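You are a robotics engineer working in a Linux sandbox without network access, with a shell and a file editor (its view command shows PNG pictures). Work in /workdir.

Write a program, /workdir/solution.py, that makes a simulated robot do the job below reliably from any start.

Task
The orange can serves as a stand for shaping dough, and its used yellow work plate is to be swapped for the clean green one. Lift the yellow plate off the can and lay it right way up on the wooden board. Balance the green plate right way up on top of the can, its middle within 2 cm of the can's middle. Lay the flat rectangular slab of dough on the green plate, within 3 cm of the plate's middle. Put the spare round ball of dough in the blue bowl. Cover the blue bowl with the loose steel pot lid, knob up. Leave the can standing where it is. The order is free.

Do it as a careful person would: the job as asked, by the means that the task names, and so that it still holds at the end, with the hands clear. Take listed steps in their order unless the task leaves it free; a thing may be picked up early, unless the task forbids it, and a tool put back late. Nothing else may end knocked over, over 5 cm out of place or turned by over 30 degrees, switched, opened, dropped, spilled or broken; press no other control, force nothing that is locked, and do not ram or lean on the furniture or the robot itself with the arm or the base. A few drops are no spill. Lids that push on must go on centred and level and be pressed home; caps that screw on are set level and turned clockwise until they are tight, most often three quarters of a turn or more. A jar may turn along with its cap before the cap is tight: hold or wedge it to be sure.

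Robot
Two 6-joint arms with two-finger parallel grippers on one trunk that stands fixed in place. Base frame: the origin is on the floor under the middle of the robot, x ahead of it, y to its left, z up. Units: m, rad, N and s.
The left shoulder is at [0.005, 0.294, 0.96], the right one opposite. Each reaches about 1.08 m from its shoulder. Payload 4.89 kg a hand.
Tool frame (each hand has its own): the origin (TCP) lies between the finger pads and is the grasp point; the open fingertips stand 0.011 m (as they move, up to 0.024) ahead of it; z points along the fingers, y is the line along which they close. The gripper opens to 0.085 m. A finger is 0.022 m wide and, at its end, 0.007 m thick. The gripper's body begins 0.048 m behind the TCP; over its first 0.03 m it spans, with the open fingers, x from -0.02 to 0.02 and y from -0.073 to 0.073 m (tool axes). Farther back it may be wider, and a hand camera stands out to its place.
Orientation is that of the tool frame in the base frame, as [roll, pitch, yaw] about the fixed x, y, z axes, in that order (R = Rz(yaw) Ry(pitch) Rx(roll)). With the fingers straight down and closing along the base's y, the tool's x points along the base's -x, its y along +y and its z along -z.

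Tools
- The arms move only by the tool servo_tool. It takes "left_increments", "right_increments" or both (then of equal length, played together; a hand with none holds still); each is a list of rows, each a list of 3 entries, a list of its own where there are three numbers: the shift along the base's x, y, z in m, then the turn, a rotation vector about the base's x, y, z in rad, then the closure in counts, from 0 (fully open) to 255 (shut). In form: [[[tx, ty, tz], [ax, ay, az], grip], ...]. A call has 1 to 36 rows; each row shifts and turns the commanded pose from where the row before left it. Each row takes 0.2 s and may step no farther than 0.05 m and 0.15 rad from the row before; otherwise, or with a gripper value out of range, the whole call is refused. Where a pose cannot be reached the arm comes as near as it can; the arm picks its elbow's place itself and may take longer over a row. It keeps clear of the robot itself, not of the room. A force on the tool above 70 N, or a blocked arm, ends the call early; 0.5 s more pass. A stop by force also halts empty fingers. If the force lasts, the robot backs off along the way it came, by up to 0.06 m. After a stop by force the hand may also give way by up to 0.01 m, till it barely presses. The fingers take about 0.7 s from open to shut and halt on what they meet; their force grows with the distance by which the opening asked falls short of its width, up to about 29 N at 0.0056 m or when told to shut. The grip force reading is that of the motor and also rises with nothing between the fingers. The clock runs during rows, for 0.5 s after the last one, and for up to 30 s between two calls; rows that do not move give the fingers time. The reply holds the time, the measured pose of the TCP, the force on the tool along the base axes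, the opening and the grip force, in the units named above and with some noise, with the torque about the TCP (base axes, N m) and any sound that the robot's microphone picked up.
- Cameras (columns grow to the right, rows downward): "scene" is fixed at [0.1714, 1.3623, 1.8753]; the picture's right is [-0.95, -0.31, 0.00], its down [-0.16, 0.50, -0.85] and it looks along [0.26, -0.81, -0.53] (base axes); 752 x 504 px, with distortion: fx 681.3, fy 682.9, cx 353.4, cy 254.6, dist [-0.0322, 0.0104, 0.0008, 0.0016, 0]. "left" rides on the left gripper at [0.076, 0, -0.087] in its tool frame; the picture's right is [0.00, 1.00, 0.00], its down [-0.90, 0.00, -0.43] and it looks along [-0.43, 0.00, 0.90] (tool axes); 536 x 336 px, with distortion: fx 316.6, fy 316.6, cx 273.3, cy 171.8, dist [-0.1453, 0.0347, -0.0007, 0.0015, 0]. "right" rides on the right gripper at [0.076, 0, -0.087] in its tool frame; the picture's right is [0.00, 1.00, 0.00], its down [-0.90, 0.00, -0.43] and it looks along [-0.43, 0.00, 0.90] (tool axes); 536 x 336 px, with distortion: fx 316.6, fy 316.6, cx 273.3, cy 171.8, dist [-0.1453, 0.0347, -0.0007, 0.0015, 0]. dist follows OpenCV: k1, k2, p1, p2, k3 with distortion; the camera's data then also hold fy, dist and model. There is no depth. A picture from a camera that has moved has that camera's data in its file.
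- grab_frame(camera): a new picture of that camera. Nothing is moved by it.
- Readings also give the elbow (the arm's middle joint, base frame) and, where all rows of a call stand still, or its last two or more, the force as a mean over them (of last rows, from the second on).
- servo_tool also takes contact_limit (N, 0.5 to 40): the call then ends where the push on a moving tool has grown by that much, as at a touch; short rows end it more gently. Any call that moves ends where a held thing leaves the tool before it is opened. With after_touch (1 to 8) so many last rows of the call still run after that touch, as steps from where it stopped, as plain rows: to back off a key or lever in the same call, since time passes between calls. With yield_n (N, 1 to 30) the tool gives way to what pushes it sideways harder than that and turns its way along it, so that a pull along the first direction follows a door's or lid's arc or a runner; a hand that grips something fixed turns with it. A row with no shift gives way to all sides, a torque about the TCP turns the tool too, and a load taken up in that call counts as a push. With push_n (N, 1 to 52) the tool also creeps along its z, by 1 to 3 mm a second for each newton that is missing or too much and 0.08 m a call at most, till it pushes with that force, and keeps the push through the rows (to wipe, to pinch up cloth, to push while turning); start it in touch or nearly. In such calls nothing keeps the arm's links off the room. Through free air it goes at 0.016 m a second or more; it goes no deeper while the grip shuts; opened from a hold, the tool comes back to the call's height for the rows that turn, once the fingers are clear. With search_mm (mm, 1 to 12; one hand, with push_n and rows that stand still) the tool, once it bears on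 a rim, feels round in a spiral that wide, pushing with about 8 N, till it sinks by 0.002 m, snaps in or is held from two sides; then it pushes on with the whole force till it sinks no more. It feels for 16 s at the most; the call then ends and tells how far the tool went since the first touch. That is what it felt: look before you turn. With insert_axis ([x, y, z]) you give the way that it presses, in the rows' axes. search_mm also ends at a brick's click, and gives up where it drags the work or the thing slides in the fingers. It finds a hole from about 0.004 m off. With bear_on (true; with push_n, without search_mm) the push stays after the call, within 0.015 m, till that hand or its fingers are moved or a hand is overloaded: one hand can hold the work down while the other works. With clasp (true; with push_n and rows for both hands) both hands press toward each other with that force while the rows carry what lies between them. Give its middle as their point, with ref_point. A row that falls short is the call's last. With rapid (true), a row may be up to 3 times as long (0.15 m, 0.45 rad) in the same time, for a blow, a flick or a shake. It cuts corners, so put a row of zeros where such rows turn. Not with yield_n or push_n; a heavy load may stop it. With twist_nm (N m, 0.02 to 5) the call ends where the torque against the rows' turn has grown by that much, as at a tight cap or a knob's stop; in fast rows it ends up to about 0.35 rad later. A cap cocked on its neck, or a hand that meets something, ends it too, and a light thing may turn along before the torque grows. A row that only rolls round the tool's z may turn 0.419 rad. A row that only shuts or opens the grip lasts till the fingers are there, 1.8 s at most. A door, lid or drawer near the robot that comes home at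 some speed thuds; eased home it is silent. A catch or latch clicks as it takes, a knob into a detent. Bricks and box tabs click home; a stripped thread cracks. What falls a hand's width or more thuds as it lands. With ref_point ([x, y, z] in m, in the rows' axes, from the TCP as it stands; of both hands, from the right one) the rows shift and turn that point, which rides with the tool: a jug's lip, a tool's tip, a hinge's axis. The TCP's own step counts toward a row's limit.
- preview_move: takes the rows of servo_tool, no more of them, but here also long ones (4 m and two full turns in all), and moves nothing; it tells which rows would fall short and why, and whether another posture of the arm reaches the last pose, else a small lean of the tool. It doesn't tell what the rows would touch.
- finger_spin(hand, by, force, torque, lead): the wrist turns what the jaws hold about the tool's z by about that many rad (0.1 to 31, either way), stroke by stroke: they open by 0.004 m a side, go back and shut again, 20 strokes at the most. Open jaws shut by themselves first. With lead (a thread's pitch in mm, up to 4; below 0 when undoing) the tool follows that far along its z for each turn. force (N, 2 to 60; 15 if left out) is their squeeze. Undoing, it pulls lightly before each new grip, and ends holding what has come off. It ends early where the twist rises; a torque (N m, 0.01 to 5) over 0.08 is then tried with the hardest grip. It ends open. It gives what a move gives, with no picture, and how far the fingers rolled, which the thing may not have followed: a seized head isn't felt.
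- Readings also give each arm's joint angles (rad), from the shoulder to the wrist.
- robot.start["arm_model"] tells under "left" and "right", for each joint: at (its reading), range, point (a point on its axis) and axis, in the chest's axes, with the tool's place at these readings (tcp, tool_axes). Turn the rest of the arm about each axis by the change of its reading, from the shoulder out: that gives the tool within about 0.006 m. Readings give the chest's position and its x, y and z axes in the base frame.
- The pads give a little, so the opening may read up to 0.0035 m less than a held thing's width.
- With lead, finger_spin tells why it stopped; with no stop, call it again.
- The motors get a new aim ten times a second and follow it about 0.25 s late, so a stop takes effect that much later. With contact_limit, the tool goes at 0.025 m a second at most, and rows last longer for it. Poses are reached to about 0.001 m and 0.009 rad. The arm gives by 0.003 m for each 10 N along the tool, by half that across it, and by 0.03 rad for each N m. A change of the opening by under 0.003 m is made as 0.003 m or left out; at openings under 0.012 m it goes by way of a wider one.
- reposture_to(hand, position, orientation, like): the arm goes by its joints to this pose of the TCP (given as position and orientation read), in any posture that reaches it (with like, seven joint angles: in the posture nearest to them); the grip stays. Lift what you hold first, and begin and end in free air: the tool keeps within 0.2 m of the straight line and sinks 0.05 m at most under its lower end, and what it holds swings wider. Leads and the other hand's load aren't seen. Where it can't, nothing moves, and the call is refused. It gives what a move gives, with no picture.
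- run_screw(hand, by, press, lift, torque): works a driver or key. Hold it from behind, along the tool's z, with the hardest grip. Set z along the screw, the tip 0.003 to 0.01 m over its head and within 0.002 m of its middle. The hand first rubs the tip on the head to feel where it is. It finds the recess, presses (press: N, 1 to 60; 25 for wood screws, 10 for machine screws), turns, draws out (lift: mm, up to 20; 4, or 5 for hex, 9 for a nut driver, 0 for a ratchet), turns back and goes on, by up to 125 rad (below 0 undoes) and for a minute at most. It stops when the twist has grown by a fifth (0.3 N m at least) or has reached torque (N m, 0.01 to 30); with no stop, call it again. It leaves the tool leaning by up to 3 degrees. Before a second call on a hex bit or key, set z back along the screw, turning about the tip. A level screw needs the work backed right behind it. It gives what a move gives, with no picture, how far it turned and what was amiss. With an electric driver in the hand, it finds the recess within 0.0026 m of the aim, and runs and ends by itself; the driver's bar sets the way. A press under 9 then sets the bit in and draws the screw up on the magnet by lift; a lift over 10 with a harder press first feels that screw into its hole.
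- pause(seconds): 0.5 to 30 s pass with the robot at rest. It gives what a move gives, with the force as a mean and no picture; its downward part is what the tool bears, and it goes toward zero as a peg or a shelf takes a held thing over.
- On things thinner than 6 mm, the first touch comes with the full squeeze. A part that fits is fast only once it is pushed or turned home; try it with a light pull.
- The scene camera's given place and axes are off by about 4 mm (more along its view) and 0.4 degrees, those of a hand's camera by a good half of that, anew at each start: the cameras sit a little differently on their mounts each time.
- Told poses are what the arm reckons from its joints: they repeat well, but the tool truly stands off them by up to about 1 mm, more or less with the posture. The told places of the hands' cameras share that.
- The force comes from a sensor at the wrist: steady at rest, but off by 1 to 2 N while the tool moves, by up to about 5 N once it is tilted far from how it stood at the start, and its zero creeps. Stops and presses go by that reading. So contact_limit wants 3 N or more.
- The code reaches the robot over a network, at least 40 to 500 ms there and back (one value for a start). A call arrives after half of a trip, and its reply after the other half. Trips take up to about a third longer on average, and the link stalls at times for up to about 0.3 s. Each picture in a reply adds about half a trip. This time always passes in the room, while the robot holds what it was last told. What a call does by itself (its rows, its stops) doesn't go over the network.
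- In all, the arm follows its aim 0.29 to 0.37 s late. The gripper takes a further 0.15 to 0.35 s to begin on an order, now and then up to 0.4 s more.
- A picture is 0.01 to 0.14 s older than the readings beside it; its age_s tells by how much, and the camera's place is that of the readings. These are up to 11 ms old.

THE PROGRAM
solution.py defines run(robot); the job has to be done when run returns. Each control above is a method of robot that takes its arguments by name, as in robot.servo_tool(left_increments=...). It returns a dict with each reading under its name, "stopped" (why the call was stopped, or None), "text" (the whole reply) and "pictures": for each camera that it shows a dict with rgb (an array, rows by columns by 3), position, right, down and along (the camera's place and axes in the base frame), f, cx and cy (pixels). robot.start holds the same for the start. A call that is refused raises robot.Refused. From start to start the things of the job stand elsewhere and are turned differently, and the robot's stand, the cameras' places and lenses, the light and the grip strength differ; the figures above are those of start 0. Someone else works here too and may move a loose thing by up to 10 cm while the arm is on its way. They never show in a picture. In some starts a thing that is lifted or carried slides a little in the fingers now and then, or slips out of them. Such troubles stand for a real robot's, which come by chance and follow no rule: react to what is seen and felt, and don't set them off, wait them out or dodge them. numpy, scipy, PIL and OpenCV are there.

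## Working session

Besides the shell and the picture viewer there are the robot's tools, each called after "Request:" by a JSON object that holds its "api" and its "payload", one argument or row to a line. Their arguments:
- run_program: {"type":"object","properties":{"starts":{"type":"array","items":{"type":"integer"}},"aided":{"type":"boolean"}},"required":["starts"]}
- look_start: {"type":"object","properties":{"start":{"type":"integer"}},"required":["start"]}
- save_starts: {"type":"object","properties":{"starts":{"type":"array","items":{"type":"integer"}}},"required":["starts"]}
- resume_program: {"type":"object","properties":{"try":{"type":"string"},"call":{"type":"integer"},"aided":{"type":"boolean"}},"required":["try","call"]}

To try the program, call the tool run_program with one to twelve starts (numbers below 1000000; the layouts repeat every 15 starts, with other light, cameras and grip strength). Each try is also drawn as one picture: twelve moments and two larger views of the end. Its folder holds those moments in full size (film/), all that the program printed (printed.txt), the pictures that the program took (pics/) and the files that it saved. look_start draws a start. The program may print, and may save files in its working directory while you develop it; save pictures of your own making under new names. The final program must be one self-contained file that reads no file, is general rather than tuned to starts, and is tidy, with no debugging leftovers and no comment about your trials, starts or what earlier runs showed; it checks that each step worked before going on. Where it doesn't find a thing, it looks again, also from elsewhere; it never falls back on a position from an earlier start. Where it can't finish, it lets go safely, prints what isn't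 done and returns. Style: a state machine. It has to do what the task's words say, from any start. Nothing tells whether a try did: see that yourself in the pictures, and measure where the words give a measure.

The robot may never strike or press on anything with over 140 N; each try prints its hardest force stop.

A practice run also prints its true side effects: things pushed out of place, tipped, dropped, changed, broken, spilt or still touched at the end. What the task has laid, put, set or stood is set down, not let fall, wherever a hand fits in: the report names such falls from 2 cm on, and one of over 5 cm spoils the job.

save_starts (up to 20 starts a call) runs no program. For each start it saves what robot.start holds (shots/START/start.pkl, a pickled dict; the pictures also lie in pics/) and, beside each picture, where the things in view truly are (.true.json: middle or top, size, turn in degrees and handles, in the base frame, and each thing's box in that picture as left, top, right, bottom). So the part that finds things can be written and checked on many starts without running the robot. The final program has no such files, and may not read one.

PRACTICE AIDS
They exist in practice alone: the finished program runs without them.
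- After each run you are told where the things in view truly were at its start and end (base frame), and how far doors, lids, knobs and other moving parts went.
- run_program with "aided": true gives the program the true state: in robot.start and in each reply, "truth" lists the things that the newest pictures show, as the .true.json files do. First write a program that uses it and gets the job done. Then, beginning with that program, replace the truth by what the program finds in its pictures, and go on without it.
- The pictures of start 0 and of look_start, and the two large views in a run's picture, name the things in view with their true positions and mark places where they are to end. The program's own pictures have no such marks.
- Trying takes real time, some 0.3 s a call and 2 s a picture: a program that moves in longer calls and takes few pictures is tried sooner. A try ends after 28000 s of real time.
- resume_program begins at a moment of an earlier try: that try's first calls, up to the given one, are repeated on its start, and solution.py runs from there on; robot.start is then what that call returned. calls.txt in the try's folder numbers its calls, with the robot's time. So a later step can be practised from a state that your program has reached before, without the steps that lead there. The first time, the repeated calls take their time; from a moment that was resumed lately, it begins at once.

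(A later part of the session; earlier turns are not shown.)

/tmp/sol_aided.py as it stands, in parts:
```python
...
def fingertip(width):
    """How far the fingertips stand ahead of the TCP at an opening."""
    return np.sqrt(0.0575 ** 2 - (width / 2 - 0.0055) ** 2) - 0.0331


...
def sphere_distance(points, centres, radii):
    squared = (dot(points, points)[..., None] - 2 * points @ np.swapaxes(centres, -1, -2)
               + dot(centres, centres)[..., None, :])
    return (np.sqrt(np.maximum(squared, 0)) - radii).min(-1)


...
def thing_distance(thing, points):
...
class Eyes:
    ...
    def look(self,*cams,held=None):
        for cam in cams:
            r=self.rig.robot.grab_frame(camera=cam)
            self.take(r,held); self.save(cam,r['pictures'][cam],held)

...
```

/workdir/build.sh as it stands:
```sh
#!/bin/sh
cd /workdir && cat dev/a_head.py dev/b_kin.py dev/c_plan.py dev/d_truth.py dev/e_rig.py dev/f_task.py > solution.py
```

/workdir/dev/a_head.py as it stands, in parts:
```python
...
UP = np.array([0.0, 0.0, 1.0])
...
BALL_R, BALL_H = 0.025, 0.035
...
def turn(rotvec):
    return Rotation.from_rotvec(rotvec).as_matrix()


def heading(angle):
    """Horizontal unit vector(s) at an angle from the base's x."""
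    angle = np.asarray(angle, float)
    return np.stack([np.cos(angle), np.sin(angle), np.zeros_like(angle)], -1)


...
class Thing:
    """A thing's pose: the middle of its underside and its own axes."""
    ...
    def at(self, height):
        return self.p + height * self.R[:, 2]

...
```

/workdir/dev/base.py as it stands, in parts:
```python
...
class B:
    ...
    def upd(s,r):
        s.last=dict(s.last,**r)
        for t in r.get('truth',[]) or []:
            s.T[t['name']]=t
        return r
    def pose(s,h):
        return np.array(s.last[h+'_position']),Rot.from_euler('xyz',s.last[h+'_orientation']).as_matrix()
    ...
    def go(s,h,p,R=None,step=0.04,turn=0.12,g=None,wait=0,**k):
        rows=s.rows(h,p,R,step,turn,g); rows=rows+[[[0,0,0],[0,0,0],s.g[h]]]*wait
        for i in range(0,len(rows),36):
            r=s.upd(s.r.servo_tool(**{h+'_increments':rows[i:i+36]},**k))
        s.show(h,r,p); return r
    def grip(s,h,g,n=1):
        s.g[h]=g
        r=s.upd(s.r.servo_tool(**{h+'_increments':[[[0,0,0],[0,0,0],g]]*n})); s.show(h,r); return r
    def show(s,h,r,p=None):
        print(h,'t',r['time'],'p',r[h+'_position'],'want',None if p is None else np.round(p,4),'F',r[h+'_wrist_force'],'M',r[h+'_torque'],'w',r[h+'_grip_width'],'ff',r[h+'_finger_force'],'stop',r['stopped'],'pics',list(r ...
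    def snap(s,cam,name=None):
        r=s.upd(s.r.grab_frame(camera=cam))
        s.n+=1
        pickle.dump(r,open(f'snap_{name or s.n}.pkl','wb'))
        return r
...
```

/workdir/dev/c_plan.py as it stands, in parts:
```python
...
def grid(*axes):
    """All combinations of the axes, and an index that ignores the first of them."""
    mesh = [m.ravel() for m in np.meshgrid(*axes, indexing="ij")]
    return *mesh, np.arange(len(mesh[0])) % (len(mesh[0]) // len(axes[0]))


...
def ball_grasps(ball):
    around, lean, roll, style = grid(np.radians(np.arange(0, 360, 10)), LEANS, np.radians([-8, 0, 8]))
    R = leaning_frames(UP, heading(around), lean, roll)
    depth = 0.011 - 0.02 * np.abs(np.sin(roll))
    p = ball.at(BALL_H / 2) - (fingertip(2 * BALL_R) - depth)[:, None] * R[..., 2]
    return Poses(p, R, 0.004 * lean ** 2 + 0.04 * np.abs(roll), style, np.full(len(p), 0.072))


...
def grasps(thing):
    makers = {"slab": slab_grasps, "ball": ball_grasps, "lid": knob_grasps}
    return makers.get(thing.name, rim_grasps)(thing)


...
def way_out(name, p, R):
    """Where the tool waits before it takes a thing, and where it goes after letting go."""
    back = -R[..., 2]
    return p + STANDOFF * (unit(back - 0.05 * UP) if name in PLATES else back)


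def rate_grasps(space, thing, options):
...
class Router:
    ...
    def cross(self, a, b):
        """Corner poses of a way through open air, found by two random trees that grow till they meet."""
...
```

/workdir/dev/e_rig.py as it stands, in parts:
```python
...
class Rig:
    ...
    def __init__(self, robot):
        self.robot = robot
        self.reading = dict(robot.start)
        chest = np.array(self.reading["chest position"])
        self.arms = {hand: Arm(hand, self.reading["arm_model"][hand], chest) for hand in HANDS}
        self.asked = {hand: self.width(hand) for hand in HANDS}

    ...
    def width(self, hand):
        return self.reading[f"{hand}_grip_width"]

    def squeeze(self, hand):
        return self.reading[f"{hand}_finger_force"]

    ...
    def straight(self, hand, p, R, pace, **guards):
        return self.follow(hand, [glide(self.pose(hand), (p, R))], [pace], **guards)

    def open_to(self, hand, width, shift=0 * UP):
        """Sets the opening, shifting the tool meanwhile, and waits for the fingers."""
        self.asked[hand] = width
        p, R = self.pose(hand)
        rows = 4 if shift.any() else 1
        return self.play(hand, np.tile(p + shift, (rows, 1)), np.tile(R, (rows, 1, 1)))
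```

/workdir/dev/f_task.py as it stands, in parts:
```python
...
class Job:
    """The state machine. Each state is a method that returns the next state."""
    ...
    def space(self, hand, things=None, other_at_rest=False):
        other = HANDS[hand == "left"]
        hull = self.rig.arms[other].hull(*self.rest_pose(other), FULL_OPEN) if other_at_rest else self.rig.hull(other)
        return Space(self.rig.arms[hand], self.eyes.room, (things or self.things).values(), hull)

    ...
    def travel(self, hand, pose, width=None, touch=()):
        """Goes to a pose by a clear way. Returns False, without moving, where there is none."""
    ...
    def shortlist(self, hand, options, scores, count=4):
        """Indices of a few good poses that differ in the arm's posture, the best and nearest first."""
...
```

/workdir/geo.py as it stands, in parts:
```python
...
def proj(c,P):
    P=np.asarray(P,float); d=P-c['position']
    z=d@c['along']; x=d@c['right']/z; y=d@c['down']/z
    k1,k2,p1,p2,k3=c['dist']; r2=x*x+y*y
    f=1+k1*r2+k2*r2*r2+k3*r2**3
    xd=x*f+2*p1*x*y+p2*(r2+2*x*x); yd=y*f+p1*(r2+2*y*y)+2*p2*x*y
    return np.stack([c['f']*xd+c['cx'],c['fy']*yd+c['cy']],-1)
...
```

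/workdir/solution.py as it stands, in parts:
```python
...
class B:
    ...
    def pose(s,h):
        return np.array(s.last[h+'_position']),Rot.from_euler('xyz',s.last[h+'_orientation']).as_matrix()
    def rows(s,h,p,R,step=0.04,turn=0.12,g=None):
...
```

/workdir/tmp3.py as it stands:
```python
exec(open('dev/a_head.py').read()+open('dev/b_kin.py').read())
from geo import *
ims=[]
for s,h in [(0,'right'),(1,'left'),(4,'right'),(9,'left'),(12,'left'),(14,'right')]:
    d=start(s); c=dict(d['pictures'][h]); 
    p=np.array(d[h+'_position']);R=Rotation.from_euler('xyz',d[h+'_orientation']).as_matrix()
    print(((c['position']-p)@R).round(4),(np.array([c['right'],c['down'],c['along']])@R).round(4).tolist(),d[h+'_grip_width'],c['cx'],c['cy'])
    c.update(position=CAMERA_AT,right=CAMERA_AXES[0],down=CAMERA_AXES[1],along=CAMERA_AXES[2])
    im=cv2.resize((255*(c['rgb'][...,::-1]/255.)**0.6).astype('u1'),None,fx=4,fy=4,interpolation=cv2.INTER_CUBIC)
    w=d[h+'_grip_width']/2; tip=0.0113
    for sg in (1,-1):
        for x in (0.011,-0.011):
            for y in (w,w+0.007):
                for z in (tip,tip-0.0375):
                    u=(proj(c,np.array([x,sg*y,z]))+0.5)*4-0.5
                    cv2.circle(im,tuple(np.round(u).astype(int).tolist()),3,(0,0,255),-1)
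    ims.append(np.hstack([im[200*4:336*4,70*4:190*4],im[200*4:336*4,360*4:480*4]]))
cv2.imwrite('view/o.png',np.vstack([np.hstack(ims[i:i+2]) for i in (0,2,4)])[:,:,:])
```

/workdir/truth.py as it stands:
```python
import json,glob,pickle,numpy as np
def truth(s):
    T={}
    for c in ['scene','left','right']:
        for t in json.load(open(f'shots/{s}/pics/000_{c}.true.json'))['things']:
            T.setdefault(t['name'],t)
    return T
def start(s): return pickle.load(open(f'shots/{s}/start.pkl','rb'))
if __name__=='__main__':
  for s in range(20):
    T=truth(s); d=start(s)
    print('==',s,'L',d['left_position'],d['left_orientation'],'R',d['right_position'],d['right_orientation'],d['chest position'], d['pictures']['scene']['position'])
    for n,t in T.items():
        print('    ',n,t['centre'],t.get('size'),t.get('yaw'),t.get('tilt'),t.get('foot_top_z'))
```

View /workdir/view/m2.png

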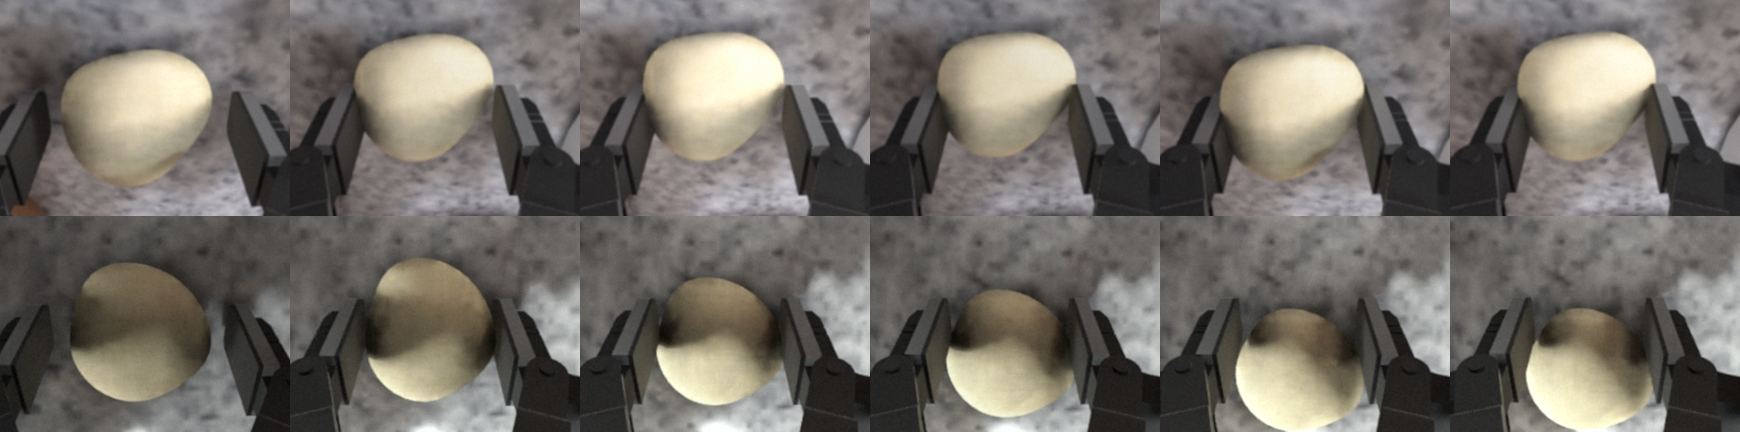

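```bash
cd /workdir && cat > dev/ex3.py <<'EOF'
def cnt(w): return int(round(255*(1-w/0.0853)))
def run(robot):
    b=B(robot); h='left' if robot.start['left_position'][2]<robot.start['right_position'][2] else 'right'
    out=[]
    b.show=lambda h,r,p=None: out.append('%.1f:%.1f/%.1f%s'%(r['time']%100,1000*r[h+'_grip_width'],r[h+'_finger_force'],'!' if r['stopped'] else ''))
    p,R=b.pose(h); name='dough ball'
    r=robot.preview_move(**{h+'_increments':[[[0,0,0.001],[0,0,0],0]]}); print(list(r))
    b.grip(h,0,1)
    b.g[h]=cnt(0.047); b.go(h,p+[0,0,0.0002])
    for k in range(14):
        b.snap(h)
    b.show(h,b.upd(robot.pause(seconds=0.5)))
    b.go(h,p+[0,0,0.012],step=0.002); b.snap(h); z=b.T[name]['centre'][2]; out.append('z%.3f'%z)
    for k in range(6): b.show(h,b.upd(robot.pause(seconds=0.5)))
    b.snap(h); out.append(str(b.T[name]['centre'])+str(b.T[name]['tilt']))
    print(' '.join(out)); print(r['text'])
EOF
cat dev/base.py dev/ex3.py > solution.py
```

```text
(no output)
```

Request:
{"api": "resume_program", "payload": {
  "try": "007_start14",
  "call": 70,
  "aided": true
}}

```text
start 14: the program ran to its end; ended at 183 s after 27 calls; force stops 0; side effects: dough ball is still touched; picture: runs/010_start14/film.png
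truly, at the start (base frame, m): fruit plate middle [0.68, -0.02, 1.026], turned -90.0 degrees; wooden board middle [0.598, 0.185, 0.908], turned 93.0 degrees; bread plate middle [0.65, -0.25, 0.964], turned -90.0 degrees; peach can middle [0.68, -0.02, 0.957], turned -90.0 degrees; dough slab middle [0.778, -0.156, 0.909], turned 178.0 degrees; dough ball middle [0.857, -0.127, 0.917], turned -91.0 degrees; soup bowl middle [0.65, -0.25, 0.931], turned -90.0 degrees; pot lid middle [0.845, 0.04, 0.922], turned -90.0 degrees; silicone pot grip middle [0.45, -0.542, 1.051], turned -90.0 degrees; strainer middle [0.7, -0.423, 1.291], turned -90.0 degrees; tea strainer middle [0.87, -0.434, 1.279], turned -90.0 degrees
truly, at the end (base frame, m): fruit plate middle [0.597, 0.183, 0.927], turned -94.0 degrees; wooden board middle [0.598, 0.185, 0.908], turned 93.0 degrees; bread plate middle [0.679, -0.019, 1.026], turned -86.0 degrees; peach can middle [0.68, -0.02, 0.957], turned -90.0 degrees; dough slab middle [0.679, -0.019, 1.033], turned -172.0 degrees; dough ball middle [0.858, -0.127, 0.928], turned -91.0 degrees; soup bowl middle [0.65, -0.25, 0.931], turned -90.0 degrees; pot lid middle [0.845, 0.04, 0.922], turned -90.0 degrees; spoon crock middle [0.995, -0.2, 0.975], turned -90.0 degrees; salt jar middle [1.01, -0.035, 0.975], turned -90.0 degrees; wooden spoon middle [0.947, -0.198, 1.05], turned -162.0 degrees; salt jar lid middle [1.01, -0.035, 1.066], turned -90.0 degrees; wooden spatula middle [0.994, -0.136, 1.073], turned -154.0 degrees; utensil unit top drawer middle [0.744, -0.215, 0.719], slid to 0.0 (shut 0.0, open 0.43); wooden spoon middle [1.045, -0.195, 1.054], turned -153.0 degrees; wooden spoon middle [1.001, -0.273, 1.089], turned -147.0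 degrees
truly, parts that move: utensil unit top drawer slides from 0 (shut) to 430 (open) mm: 0 at the start, 0 to 0 on the way, 0 at the end
['stopped', 'text', 'every row is in reach', 'truth', 'pictures']
65.6:85.1/0.1 67.3:49.3/3.8 73.1:49.6/3.2 75.2:49.3/2.9 z0.928 76.7:49.3/2.7 77.9:49.3/2.9 79.1:49.3/3.1 80.3:49.3/3.0 81.6:49.3/3.2 82.8:49.3/2.2 [0.858, -0.127, 0.928]14
every row is in reach
```

```bash
cd /workdir && grep -n "STATE reach ('ball'\|STATE grasp ('ball'\|STATE grasp ('slab'" runs/007_start12/printed.txt; grep " 14[0-9]\.[0-9] s" runs/007_start12/calls.txt | tr '\n' '|'; cat > dev/ex4.py <<'EOF'

def log(*a): pass
def run(robot):
    robot.start.setdefault('pictures',{})
    Eyes.save=lambda *a:None
    st=dict(START,**{k:v for k,v in robot.start.items() if k!='pictures'}); st['pictures']={}
    st['truth']=START['truth']+robot.start['truth']
    class P:
        start=st
        def __getattr__(s,k): return getattr(robot,k)
    job=Job(P()); rig=job.rig; h='left'; T=job.things
    tell=lambda: '%.1f/%.1f'%(1000*rig.width(h),rig.squeeze(h))
    for ang,w in TESTS:
        ball=T['ball']; o=grasps(ball); sc=rate_grasps(job.space(h),ball,o)
        rel=np.degrees(np.arctan2(o.R[:,1,1],o.R[:,0,1])-ball.yaw)
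        sc[np.abs((rel-ang+90)%180-90)>5.1]=-np.inf
        for i in job.shortlist(h,o,sc):
            g=o[i]
            if job.travel(h,(way_out('ball',g.p,g.R),g.R),0.072): break
        else:
            print(ang,'none'); continue
        rig.straight(h,g.p,g.R,0.01)
        out=['rel %d lean %d ask %.1f'%(rel[i]%180,np.degrees(np.arccos(-g.R[2,2])),w*1000)]
        s=rig.open_to(h,w); out.append(tell()+'!'*bool(s))
        rig.reading.update(robot.pause(seconds=0.5)); out.append(tell())
        for dz,pace in ((0.015,0.006),(0.045,0.03),(0.015,0.03),(0.045,0.03),(0.015,0.03)):
            s=rig.straight(h,g.p+dz*UP,g.R,pace); out.append(tell()+'!'*bool(s))
        job.eyes.look(h); out.append('d %s tilt %s'%((1000*(T['ball'].p-ball.p-0.015*UP)).round(),job.eyes.raw['ball']['tilt']))
        rig.straight(h,g.p+0.001*UP,g.R,0.006); rig.open_to(h,0.072); rig.straight(h,way_out('ball',g.p,g.R),g.R,0.02); job.eyes.look(h)
        print(' '.join(out))
EOF
python3 - <<'EOF'
import pickle,numpy as np
d=pickle.load(open('/workdir/shots/12/start.pkl','rb'))
import json
from truth import truth
S={k:v for k,v in d.items() if k not in('pictures','text')}
T=truth(12); T['fruit plate']['centre']=[0.505,0.28,0.927]; T['bread plate']['centre']=[0.58,0.078,1.026]; T['dough slab']['centre']=[0.579,0.077,1.033]
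S['truth']=list(T.values())
open('/tmp/st.py','w').write('\nfrom numpy import array\nSTART='+repr(S)+'\nTESTS=[(a,0.047) for a in range(0,180,20)]+[(a,0.045) for a in range(0,180,30)]\n')
EOF
./build.sh; cat /tmp/st.py dev/ex4.py >> solution.py
```

```text
45:STATE grasp ('slab', 'left') 99.1
61:STATE reach ('ball', 'left') 120.9
65:STATE grasp ('ball', 'left') 145.3
63 141.2 s servo_tool|64 145.3 s servo_tool|65 145.4 s grab_frame|66 148.4 s servo_tool|67 148.5 s grab_frame|
```

Request:
{"api": "resume_program", "payload": {
  "try": "007_start12",
  "call": 65,
  "aided": true
}}

```text
start 12: the program ran to its end; ended at 457 s after 212 calls; force stops 0; side effects: dough ball broken; picture: runs/011_start12/film.png
truly, at the start (base frame, m): fruit plate middle [0.58, 0.08, 1.026], turned -90.0 degrees; wooden board middle [0.505, 0.281, 0.908], turned -174.0 degrees; bread plate middle [0.55, -0.15, 0.964], turned -90.0 degrees; peach can middle [0.58, 0.08, 0.957], turned -90.0 degrees; dough slab middle [0.662, -0.277, 0.909], turned 79.0 degrees; dough ball middle [0.757, -0.027, 0.917], turned -91.0 degrees; soup bowl middle [0.55, -0.15, 0.931], turned -90.0 degrees; pot lid middle [0.745, 0.14, 0.922], turned -90.0 degrees; strainer middle [0.6, -0.323, 1.291], turned -90.0 degrees; silicone pot grip middle [0.35, -0.442, 1.051], turned -90.0 degrees; silicone pot grip middle [0.35, -0.525, 1.051], turned -90.0 degrees; microwave door middle [0.328, -0.586, 1.391], turned to 0.0 degrees (shut 0.0, open 100.0)
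truly, at the end (base frame, m): fruit plate middle [0.505, 0.28, 0.927], turned -50.0 degrees; wooden board middle [0.505, 0.281, 0.908], turned -174.0 degrees; bread plate middle [0.58, 0.078, 1.026], turned -58.0 degrees; peach can middle [0.58, 0.08, 0.957], turned -90.0 degrees; dough slab middle [0.579, 0.077, 1.033], turned 45.0 degrees; dough ball middle [0.78, -0.019, 0.914], turned -109.0 degrees; soup bowl middle [0.55, -0.15, 0.931], turned -90.0 degrees; pot lid middle [0.745, 0.14, 0.922], turned -90.0 degrees; spoon crock middle [0.895, -0.1, 0.975], turned -90.0 degrees; wooden spoon middle [0.847, -0.098, 1.05], turned -162.0 degrees; salt jar middle [0.91, 0.065, 0.975], turned -90.0 degrees; wooden spatula middle [0.894, -0.036, 1.073], turned -154.0 degrees; salt jar lid middle [0.91, 0.065, 1.066], turned -90.0 degrees; wooden spoon middle [0.945, -0.095, 1.054], turned -153.0 degrees; wooden spoon middle [0.901, -0.173, 1.089], turned -147.0 degrees; utensil unit top drawer middle [0.644, -0.115, 0.719], slid to 0.0 (shut 0.0, open 0.43)
truly, parts that move: microwave door turns from 0 (shut) to 100 (open) degrees: 0 at the start, 0 to 0 on the way, 0 at the end; front right gas knob turns from 0 (shut) to 180 (open) degrees: 0 at the start, 0 to 0 on the way, 0 at the end; utensil unit top drawer slides from 0 (shut) to 430 (open) mm: 0 at the start, 0 to 0 on the way, 0 at the end
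rel 1 lean 0 ask 47.0 48.6/3.6 49.3/4.4 48.6/3.8 48.6/3.7 48.6/3.7 48.6/3.7 48.6/3.7 d [ 0.  0. -1.] tilt 13
rel 21 lean 0 ask 47.0 47.9/2.7 47.9/1.4 47.3/0.1! 47.3/0.0 48.3/2.3 47.3/0.1 47.3/0.3 d [ -3.   2. -15.] tilt 13
rel 41 lean 0 ask 47.0 48.6/2.9 47.6/2.0 56.7/0.1! 47.3/0.0! 47.6/1.8 47.3/0.1 47.6/1.8 d [ -1.   1. -15.] tilt 5
rel 64 lean 0 ask 47.0 48.6/3.0 48.6/2.4 47.3/0.0! 47.3/0.0 47.3/0.3 47.3/0.1 47.3/0.5 d [ -1.   1. -15.] tilt 13
rel 76 lean 0 ask 47.0 49.3/3.6 49.3/3.9 48.6/3.1 48.6/2.9 48.6/2.5 48.6/2.8 48.6/3.0 d [ 4. -2. -1.] tilt 10
rel 97 lean 0 ask 47.0 49.7/4.6 49.7/4.7 49.3/2.7 49.3/3.1 49.3/3.4 49.3/3.1 49.3/3.5 d [ 2.  0. -1.] tilt 11
rel 116 lean 0 ask 47.0 49.3/3.8 49.3/3.9 48.6/2.7 48.6/2.8 48.6/2.9 48.6/2.8! 48.6/2.7 d [ 1.  0. -5.] tilt 13
rel 138 lean 0 ask 47.0 49.3/3.6 49.3/3.2 48.6/2.6 48.6/2.2 48.6/2.4 48.6/2.2 48.6/2.7 d [ 1.  0. -1.] tilt 10
rel 158 lean 0 ask 47.0 48.6/4.4 48.6/3.8 48.6/2.9 48.6/2.2 48.6/3.4 48.6/2.9 48.6/2.9 d [ 0.  1. -2.] tilt 10
rel 178 lean 14 ask 45.0 47.6/5.6 47.6/5.7 47.3/4.8 47.3/4.7 47.3/4.9 47.3/5.0 47.3/4.9 d [ 1. -1. -2.] tilt 10
rel 28 lean 14 ask 45.0 46.9/3.5 45.8/5.4 47.3/0.0! 45.8/0.0 36.4/3.0 45.1/0.0 45.5/0.5 d [  1.   2. -16.] tilt 10
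rel 62 lean 22 ask 45.0 46.9/4.0 46.9/4.1 46.5/1.9! 45.1/0.1 45.1/0.6 45.1/0.0 45.5/1.1 d [  4.   5. -15.] tilt 5
rel 87 lean 10 ask 45.0 47.6/4.9 47.6/4.9 47.3/4.0 47.3/4.5 47.3/4.8 47.3/4.4 47.3/4.8 d [ 3. -2.  0.] tilt 9
rel 119 lean 7 ask 45.0 46.9/5.5 46.9/5.2 46.9/4.3 46.9/4.2 46.9/4.5 46.9/4.3 46.9/4.1 d [ 1.  0. -2.] tilt 9
rel 150 lean 10 ask 45.0 46.9/4.2 46.9/3.4 46.9/4.0 46.9/3.7 46.9/3.7 46.9/3.3 46.9/3.1 d [ 1.  1. -1.] tilt 9
```

```bash
cd /workdir && cat > tmp2.py <<'EOF'
import pickle,glob,numpy as np,cv2
from geo import proj,rays
# visual hull of the ball at rest
g=np.arange(-0.034,0.0341,0.001); zs=np.arange(0.0005,0.04,0.001)
X,Y,Z=np.meshgrid(g,g,zs,indexing='ij'); P=np.stack([X,Y,Z],-1).reshape(-1,3)
miss=np.zeros(len(P)); n=0; crops=[]
for f in sorted(glob.glob('runs/007_*/shot_*.pkl')):
    d=pickle.load(open(f,'rb')); t=d['truth'].get('ball')
    if not t or t['yaw']!=-91 or abs(t['centre'][2]-0.917)>0.0006 or d['cam']=='scene': continue
    c=d['pic']; o=np.array([*t['centre'][:2],0.9]); dist=np.linalg.norm(c['position']-o)
    if dist>0.36 or (o-c['position'])@c['along']<0.05: continue
    im=cv2.imdecode(c['rgb'],1).astype(np.float32); uv=proj(c,P+o)
    if uv.min()<0 or uv[:,0].max()>535 or uv[:,1].max()>335: continue
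    med=np.median(im.reshape(-1,3),0); im=im/med
    m=((im[...,0]-im[...,2])/(im.sum(-1)+0.1)>0.05).astype(np.uint8)
    k,lab,st,_=cv2.connectedComponentsWithStats(m); c0=proj(c,o+[0,0,0.017]).round().astype(int); l=lab[c0[1],c0[0]]
    exp=(0.025*316/dist)**2*np.pi
    if l==0 or not 0.8<st[l,4]/exp<1.4: continue
    m=(lab==l); miss+=~m[uv[:,1].round().astype(int),uv[:,0].round().astype(int)]; n+=1
print(n)
V=P[miss<=0.25*n]; print(len(V),V.min(0),V.max(0),V.mean(0))
for rel in range(0,180,10):
    a=np.radians(rel-91); u=np.array([np.cos(a),np.sin(a),0]); v=np.array([-u[1],u[0],0]); s=V@u
    A=V[s>s.max()-0.0015];B=V[s<s.min()+0.0015]
    print(rel,'w %.1f lat %.1f %.1f z %.1f %.1f'%tuple(1000*np.array([s.max()-s.min()+0.001,(A@v).mean(),(B@v).mean(),A[:,2].mean(),B[:,2].mean()])))
EOF
python3 tmp2.py
```

```text
12
71367 [-0.027  -0.028   0.0005] [0.031  0.028  0.0395] [ 0.0024252  -0.0014734   0.01745829]
0 w 57.1 lat 0.0 2.0 z 5.6 1.5
10 w 56.6 lat -1.5 4.5 z 3.9 1.6
20 w 56.0 lat -0.3 -3.1 z 3.6 9.4
30 w 56.7 lat 0.5 -2.5 z 3.9 12.4
40 w 56.6 lat 0.7 -0.4 z 3.9 13.2
50 w 56.9 lat 2.5 -1.3 z 4.7 14.0
60 w 58.1 lat 3.0 -2.4 z 4.9 15.1
70 w 58.9 lat 3.5 0.8 z 5.3 15.4
80 w 59.5 lat 4.5 3.5 z 5.0 14.7
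90 w 59.1 lat 5.8 3.7 z 5.0 13.5
100 w 60.0 lat 4.7 5.4 z 3.8 13.2
110 w 59.8 lat 2.2 7.3 z 3.9 12.5
120 w 59.0 lat -1.7 -1.5 z 4.4 14.9
130 w 59.1 lat -6.0 -3.6 z 4.1 14.6
140 w 58.1 lat -6.1 -5.0 z 4.5 11.4
150 w 57.8 lat -6.7 -5.6 z 4.1 8.3
160 w 57.6 lat -7.5 -4.2 z 3.3 6.8
170 w 57.7 lat -2.8 -1.6 z 1.8 5.9
```

```bash
cd /workdir && cat > tmp2.py <<'EOF'
import pickle,glob,numpy as np,cv2
from geo import proj,rays
L=[]
for f in sorted(glob.glob('runs/007_*/shot_*.pkl')):
    d=pickle.load(open(f,'rb')); t=d['truth'].get('ball')
    if not t or t['yaw']!=-91 or abs(t['centre'][2]-0.917)>0.0006 or d['cam']=='scene' or t['at']!=int(f[-7:-4]): continue
    c=d['pic']; o=np.array(t['centre']); v=c['position']-o; dist=np.linalg.norm(v); v/=dist
    if dist>0.34 or -v@c['along']<0.8: continue
    L.append((np.degrees(np.arcsin(v[2])),np.degrees(np.arctan2(v[1],v[0])),dist,f,c,o,v))
L.sort(key=lambda x:x[0]); print([(int(a),int(b),round(c,2)) for a,b,c,*_ in L])
ims=[]
for el,az,dist,f,c,o,v in [L[i] for i in np.linspace(0,len(L)-1,16).astype(int)]:
    im=cv2.imdecode(c['rgb'],1)[...,::-1]
    if el>65: r=np.array([0,-1.,0]); u=np.array([1.,0,0])
    else: r=np.cross([0,0,1],v); r/=np.linalg.norm(r); u=np.cross(v,r)
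    g=np.linspace(-0.04,0.04,200); A,B=np.meshgrid(g,-g); uv=proj(c,o+A[...,None]*r+B[...,None]*u).astype(np.float32)
    x=cv2.remap(np.ascontiguousarray(im),uv[...,0],uv[...,1],cv2.INTER_CUBIC); cv2.putText(x,'%d %d %.2f'%(el,az,dist),(2,12),0,0.4,(0,255,255)); cv2.drawMarker(x,(100,100),(0,0,255),0,8); ims.append(x)
cv2.imwrite('view/m2.png',np.vstack([np.hstack(ims[:8]),np.hstack(ims[8:])]))
EOF
python3 tmp2.py | cut -c1-300
```

```text
[(15, -143, np.float64(0.22)), (19, -143, np.float64(0.23)), (22, 179, np.float64(0.3)), (24, -144, np.float64(0.26)), (25, 179, np.float64(0.31)), (35, -162, np.float64(0.2)), (36, -169, np.float64(0.18)), (39, -123, np.float64(0.17)), (39, -175, np.float64(0.19)), (40, -169, np.float64(0.19)), (42
```

View /workdir/view/m2.png

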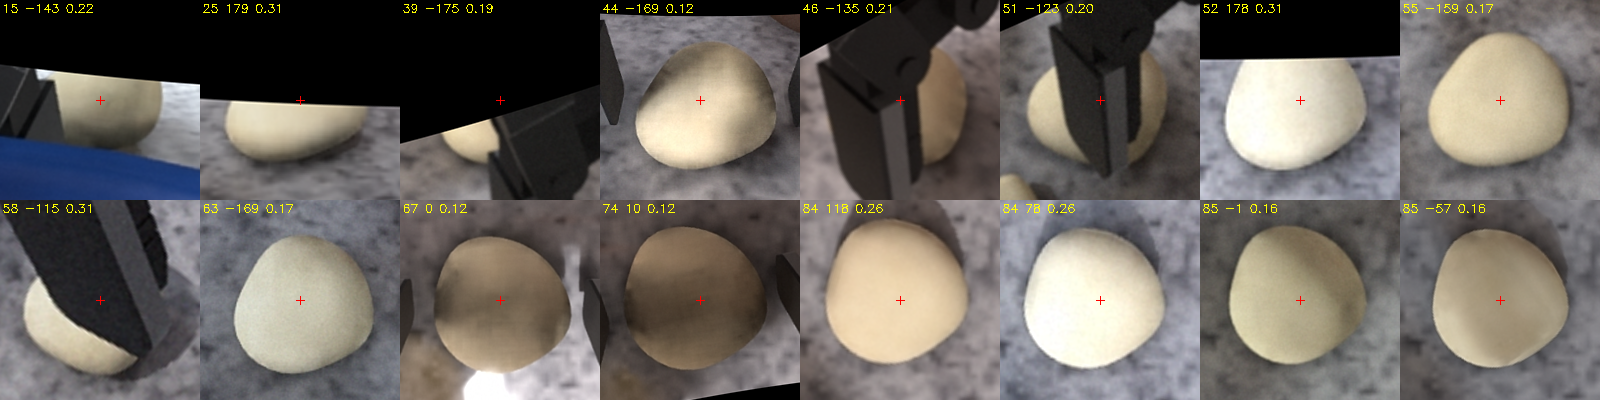

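```bash
cd /workdir && python3 - <<'EOF'
s=open('dev/c_plan.py').read()
s=s.replace('''    depth = 0.011 - 0.02 * np.abs(np.sin(roll))
    p = ball.at(BALL_H / 2) - (fingertip(2 * BALL_R) - depth)[:, None] * R[..., 2]
''','''    height = 0.0015 + 0.011 * np.abs(np.sin(lean)) + 0.04 * np.abs(np.sin(roll))
    depth = np.minimum((0.013 - height) / -R[:, 2, 2], 0.013)
    p = ball.p + 0.013 * UP - (fingertip(2 * BALL_R) - depth)[:, None] * R[..., 2]
''')
open('dev/c_plan.py','w').write(s)
EOF
sed -i 's/^TESTS=.*/TESTS=[(a,0.047) for a in (40,20,60,40,0,100)]/' /tmp/st.py; ./build.sh; cat /tmp/st.py dev/ex4.py >> solution.py
```

```text
(no output)
```

Request:
{"api": "resume_program", "payload": {
  "try": "007_start12",
  "call": 65,
  "aided": true
}}

```text
start 12: the program ran to its end; ended at 272 s after 85 calls; force stops 0; side effects: none; picture: runs/012_start12/film.png
truly, at the start (base frame, m): fruit plate middle [0.58, 0.08, 1.026], turned -90.0 degrees; wooden board middle [0.505, 0.281, 0.908], turned -174.0 degrees; bread plate middle [0.55, -0.15, 0.964], turned -90.0 degrees; peach can middle [0.58, 0.08, 0.957], turned -90.0 degrees; dough slab middle [0.662, -0.277, 0.909], turned 79.0 degrees; dough ball middle [0.757, -0.027, 0.917], turned -91.0 degrees; soup bowl middle [0.55, -0.15, 0.931], turned -90.0 degrees; pot lid middle [0.745, 0.14, 0.922], turned -90.0 degrees; strainer middle [0.6, -0.323, 1.291], turned -90.0 degrees; silicone pot grip middle [0.35, -0.442, 1.051], turned -90.0 degrees; silicone pot grip middle [0.35, -0.525, 1.051], turned -90.0 degrees; microwave door middle [0.328, -0.586, 1.391], turned to 0.0 degrees (shut 0.0, open 100.0)
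truly, at the end (base frame, m): fruit plate middle [0.505, 0.28, 0.927], turned -50.0 degrees; wooden board middle [0.505, 0.281, 0.908], turned -174.0 degrees; bread plate middle [0.58, 0.078, 1.026], turned -58.0 degrees; peach can middle [0.58, 0.08, 0.957], turned -90.0 degrees; dough slab middle [0.579, 0.077, 1.033], turned 45.0 degrees; dough ball middle [0.763, -0.033, 0.917], turned -89.0 degrees; soup bowl middle [0.55, -0.15, 0.931], turned -90.0 degrees; pot lid middle [0.745, 0.14, 0.922], turned -90.0 degrees; spoon crock middle [0.895, -0.1, 0.975], turned -90.0 degrees; wooden spoon middle [0.847, -0.098, 1.05], turned -162.0 degrees; salt jar middle [0.91, 0.065, 0.975], turned -90.0 degrees; wooden spatula middle [0.894, -0.036, 1.073], turned -154.0 degrees; salt jar lid middle [0.91, 0.065, 1.066], turned -90.0 degrees; wooden spoon middle [0.945, -0.095, 1.054], turned -153.0 degrees; utensil unit top drawer middle [0.644, -0.115, 0.719], slid to 0.0 (shut 0.0, open 0.43); wooden spoon middle [0.901, -0.173, 1.089], turned -147.0 degrees
truly, parts that move: microwave door turns from 0 (shut) to 100 (open) degrees: 0 at the start, 0 to 0 on the way, 0 at the end; utensil unit top drawer slides from 0 (shut) to 430 (open) mm: 0 at the start, 0 to 0 on the way, 0 at the end
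rel 41 lean 7 ask 47.0 48.3/3.3 47.9/3.1 47.9/2.2 47.9/1.8 47.9/1.9 47.9/1.7 47.9/1.5 d [ 1. -1. -1.] tilt 13
rel 19 lean 0 ask 47.0 47.6/3.3 47.6/1.9 47.6/1.6 47.6/1.8 47.6/1.8 47.6/1.8 47.6/2.0 d [ 2. -1.  0.] tilt 14
rel 62 lean 0 ask 47.0 48.6/3.6 48.6/2.9 48.3/2.1 48.3/1.8 48.3/2.3 48.3/2.4 48.3/2.0 d [ 3.  0. -1.] tilt 13
rel 41 lean 0 ask 47.0 47.9/3.1 47.9/2.7 47.9/2.2 47.9/1.6 47.9/2.1 47.9/2.1 47.9/2.1 d [ 2. -1. -1.] tilt 13
rel 179 lean 0 ask 47.0 49.3/3.7 57.0/0.0 48.6/3.6 48.6/3.3 48.6/3.2 48.6/3.9 48.6/3.4 d [ 1.  1. -2.] tilt 13
rel 99 lean 0 ask 47.0 49.3/4.1 49.3/4.0 48.6/3.5 48.6/3.4 48.6/3.4 48.6/3.4 48.6/4.0 d [ 0.  0. -2.] tilt 13
```

```bash
cd /workdir && cat > data.py <<'EOF'
import pickle,glob,numpy as np,cv2,sys,types
def load(f):
    d=pickle.load(open(f,'rb')); d['pic']=dict(d['pic'],rgb=cv2.imdecode(d['pic']['rgb'],1)); d['file']=f; d['n']=int(f[-7:-4]); return d
def files(run): return sorted(glob.glob(f'/workdir/runs/{run}/shot_*.pkl'))
def module(parts=None):
    m=types.ModuleType('sol'); sys.modules['sol']=m
    src=open('/workdir/solution.py').read() if parts is None else ''.join(open('/workdir/dev/'+p+'.py').read() for p in parts)
    open('/tmp/sol_%d.py'%__import__('os').getpid(),'w').write(src)
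    exec(compile(src,'/tmp/sol_%d.py'%__import__('os').getpid(),'exec'),m.__dict__); return m
EOF
cat > tmp2.py <<'EOF'
from data import *
from geo import proj
import matplotlib; matplotlib.use('Agg'); import matplotlib.pyplot as plt
S=module(['a_head','b_kin','c_plan','d_truth','e_rig'])
st=pickle.load(open('shots/0/start.pkl','rb')); arms={h:S.Arm(h,st['arm_model'][h],np.array(st['chest position'])) for h in S.HANDS}
rng=np.random.default_rng(0); D={}
def wb(im):
    x=im[::4,::4].reshape(-1,3).astype(np.float32)+1; x=x[(x.min(1)>50)&(x.max(1)<245)]
    g=np.ones(3)
    for tol in (0.3,0.12):
        y=np.log(x/g); k=np.ptp(y,axis=1)<tol; g=np.exp(np.median(np.log(x[k])-np.log(x[k]).mean(1,keepdims=True),0))
    return g,np.median(x[k].mean(1))
G=[]
for f in sorted(glob.glob('runs/007_*/shot_*.pkl')+glob.glob('runs/004_*/shot_0[012]*.pkl')):
    d=load(f); c=d['pic']; im=c['rgb']; g,lv=wb(im); G.append((*g,lv))
    T={n:S.Thing(n,np.array(t['centre'])-S.HEIGHT[n]/2*S.UP,S.turn(np.radians(t['yaw'])*S.UP)) for n,t in d['truth'].items()}
    r=d['reading']; hull=np.vstack([arms[h].hull(np.array(r[h+'_position']),S.Rotation.from_euler('xyz',r[h+'_orientation']).as_matrix(),r[h+'_grip_width']) for h in S.HANDS])
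    hull=hull[np.linalg.norm(hull[:,:3]-c['position'],axis=1)>hull[:,3]+0.015]
    for n in list(T)+['counter']:
        if n!='counter' and (d['truth'][n]['at']!=d['n'] and d['n']>3): continue
        a=rng.uniform(0,6.28,40); u=np.sqrt(rng.uniform(0,1,40)); q=rng.uniform(-1,1,(40,3))
        if n in S.PLATES: L=S.heading(a)*(0.07*u)[:,None]+0.014*S.UP
        elif n=='can': L=S.heading(a)*0.04+(0.02+0.015*q[:,2:])*S.UP
        elif n=='bowl': L=S.heading(a)*(0.05*u)[:,None]+0.035*S.UP
        elif n=='lid': L=S.heading(a)*(0.01*u)[:,None]+0.043*S.UP
        elif n=='board': L=q*[0.11,0.07,0]+0.016*S.UP
        elif n=='slab': L=q*[0.03,0.017,0]+0.016*S.UP
        elif n=='ball': L=S.heading(a)*(0.016*u)[:,None]+0.022*S.UP
        P=T[n].p+L@T[n].R.T if n!='counter' else np.array([d['room'][0]+0.2,d['room'][1]+0.4,0.9])+q*[0.18,0.35,0]
        v=c['position']-P; dist=np.linalg.norm(v,axis=1); v/=dist[:,None]; ok=(-v@c['along']>0.6)
        pts=P+np.arange(0.012,0.4,0.008)[:,None,None]*v
        for m,t in T.items():
            if m!=n: ok&=S.thing_distance(t,pts).min(0)>0.008
        ok&=S.sphere_distance(pts,hull[:,:3],hull[:,3]).min(0)>0.01
        uv=proj(c,P).round().astype(int); ok&=(uv>=0).all(1)&(uv<im.shape[1::-1]).all(1)
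        px=(im[uv[ok,1],uv[ok,0]]+1.0)/g
        D.setdefault(n,[]).append(np.column_stack([px,px.mean(1)/lv]))
pickle.dump(D,open('/tmp/D.pkl','wb')); print(np.percentile(G,[1,50,99],axis=0).round(3))
fig,ax=plt.subplots(1,3,figsize=(19,7))
col=dict(yellow='y',green='g',can='r',bowl='b',lid='k',board='orange',slab='m',ball='c',counter='grey')
for n in ['counter']+list(col)[:-1]:
    x=np.vstack(D[n]); x=x[rng.permutation(len(x))[:2500]]; s=x[:,:3].sum(1)
    for a in ax[:2]: a.plot((x[:,0]-x[:,1])/s,(x[:,1]-x[:,2])/s,'.',ms=1.5,color=col[n])
    ax[2].plot((x[:,0]-x[:,2])/s,x[:,3],'.',ms=1.5,color=col[n])
ax[1].axis([-0.06,0.2,-0.06,0.25]); ax[2].axis([-0.1,0.5,0,2.2])
for a in ax: a.grid()
plt.tight_layout(); plt.savefig('view/m2.png',dpi=90)
EOF
python3 tmp2.py
```

```text
Traceback (most recent call last):
  File "/workdir/tmp2.py", line 3, in <module>
    import matplotlib; matplotlib.use('Agg'); import matplotlib.pyplot as plt
    ^^^^^^^^^^^^^^^^^
ModuleNotFoundError: No module named 'matplotlib'
```

```bash
cd /workdir && python3 - <<'EOF'
s=open('tmp2.py').read()
s=s.replace("import matplotlib; matplotlib.use('Agg'); import matplotlib.pyplot as plt\n","")
s=s[:s.index("fig,ax=")]
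open('tmp2.py','w').write(s)
open('tmp3.py','w').write('''
import pickle,numpy as np,cv2
D=pickle.load(open('/tmp/D.pkl','rb')); rng=np.random.default_rng(0)
col=dict(counter=(150,150,150),yellow=(0,200,220),green=(0,160,0),can=(0,0,255),bowl=(255,0,0),lid=(0,0,0),board=(0,120,255),slab=(255,0,255),ball=(200,200,0))
def plot(fx,box,step):
    im=np.full((620,620,3),255,np.uint8); T=lambda x,y:(int((x-box[0])/(box[1]-box[0])*620),int(620-(y-box[2])/(box[3]-box[2])*620))
    for x in np.arange(np.ceil(box[0]/step[0]),box[1]/step[0])*step[0]: cv2.line(im,T(x,box[2]),T(x,box[3]),(225,225,225)); cv2.putText(im,'%.2f'%x,(T(x,0)[0],612),0,0.4,(0,0,0))
    for y in np.arange(np.ceil(box[2]/step[1]),box[3]/step[1])*step[1]: cv2.line(im,T(box[0],y),T(box[1],y),(225,225,225)); cv2.putText(im,'%.2f'%y,(0,T(0,y)[1]),0,0.4,(0,0,0))
    for n in col:
        x=np.vstack(D[n]); x=x[rng.permutation(len(x))[:3000]]
        for a,b in zip(*fx(x,x[:,:3].sum(1))): cv2.circle(im,T(a,b),1,col[n],-1)
    return im
f=lambda x,s:((x[:,0]-x[:,1])/s,(x[:,1]-x[:,2])/s)
cv2.imwrite('view/m2.png',np.hstack([plot(f,(-0.5,0.6,-0.5,0.6),(0.1,0.1)),plot(f,(-0.06,0.22,-0.06,0.25),(0.02,0.02)),plot(lambda x,s:((x[:,0]-x[:,2])/s,x[:,3]),(-0.1,0.5,0,2.2),(0.05,0.2))]))
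''')
EOF
python3 tmp2.py && python3 tmp3.py
```

```text
[[  0.93    0.969   0.948  90.24 ]
 [  0.998   0.981   1.019 139.333]
 [  1.074   1.004   1.091 184.253]]/workdir/tmp2.py:34: RuntimeWarning: invalid value encountered in cast
  uv=proj(c,P).round().astype(int); ok&=(uv>=0).all(1)&(uv<im.shape[1::-1]).all(1)
```

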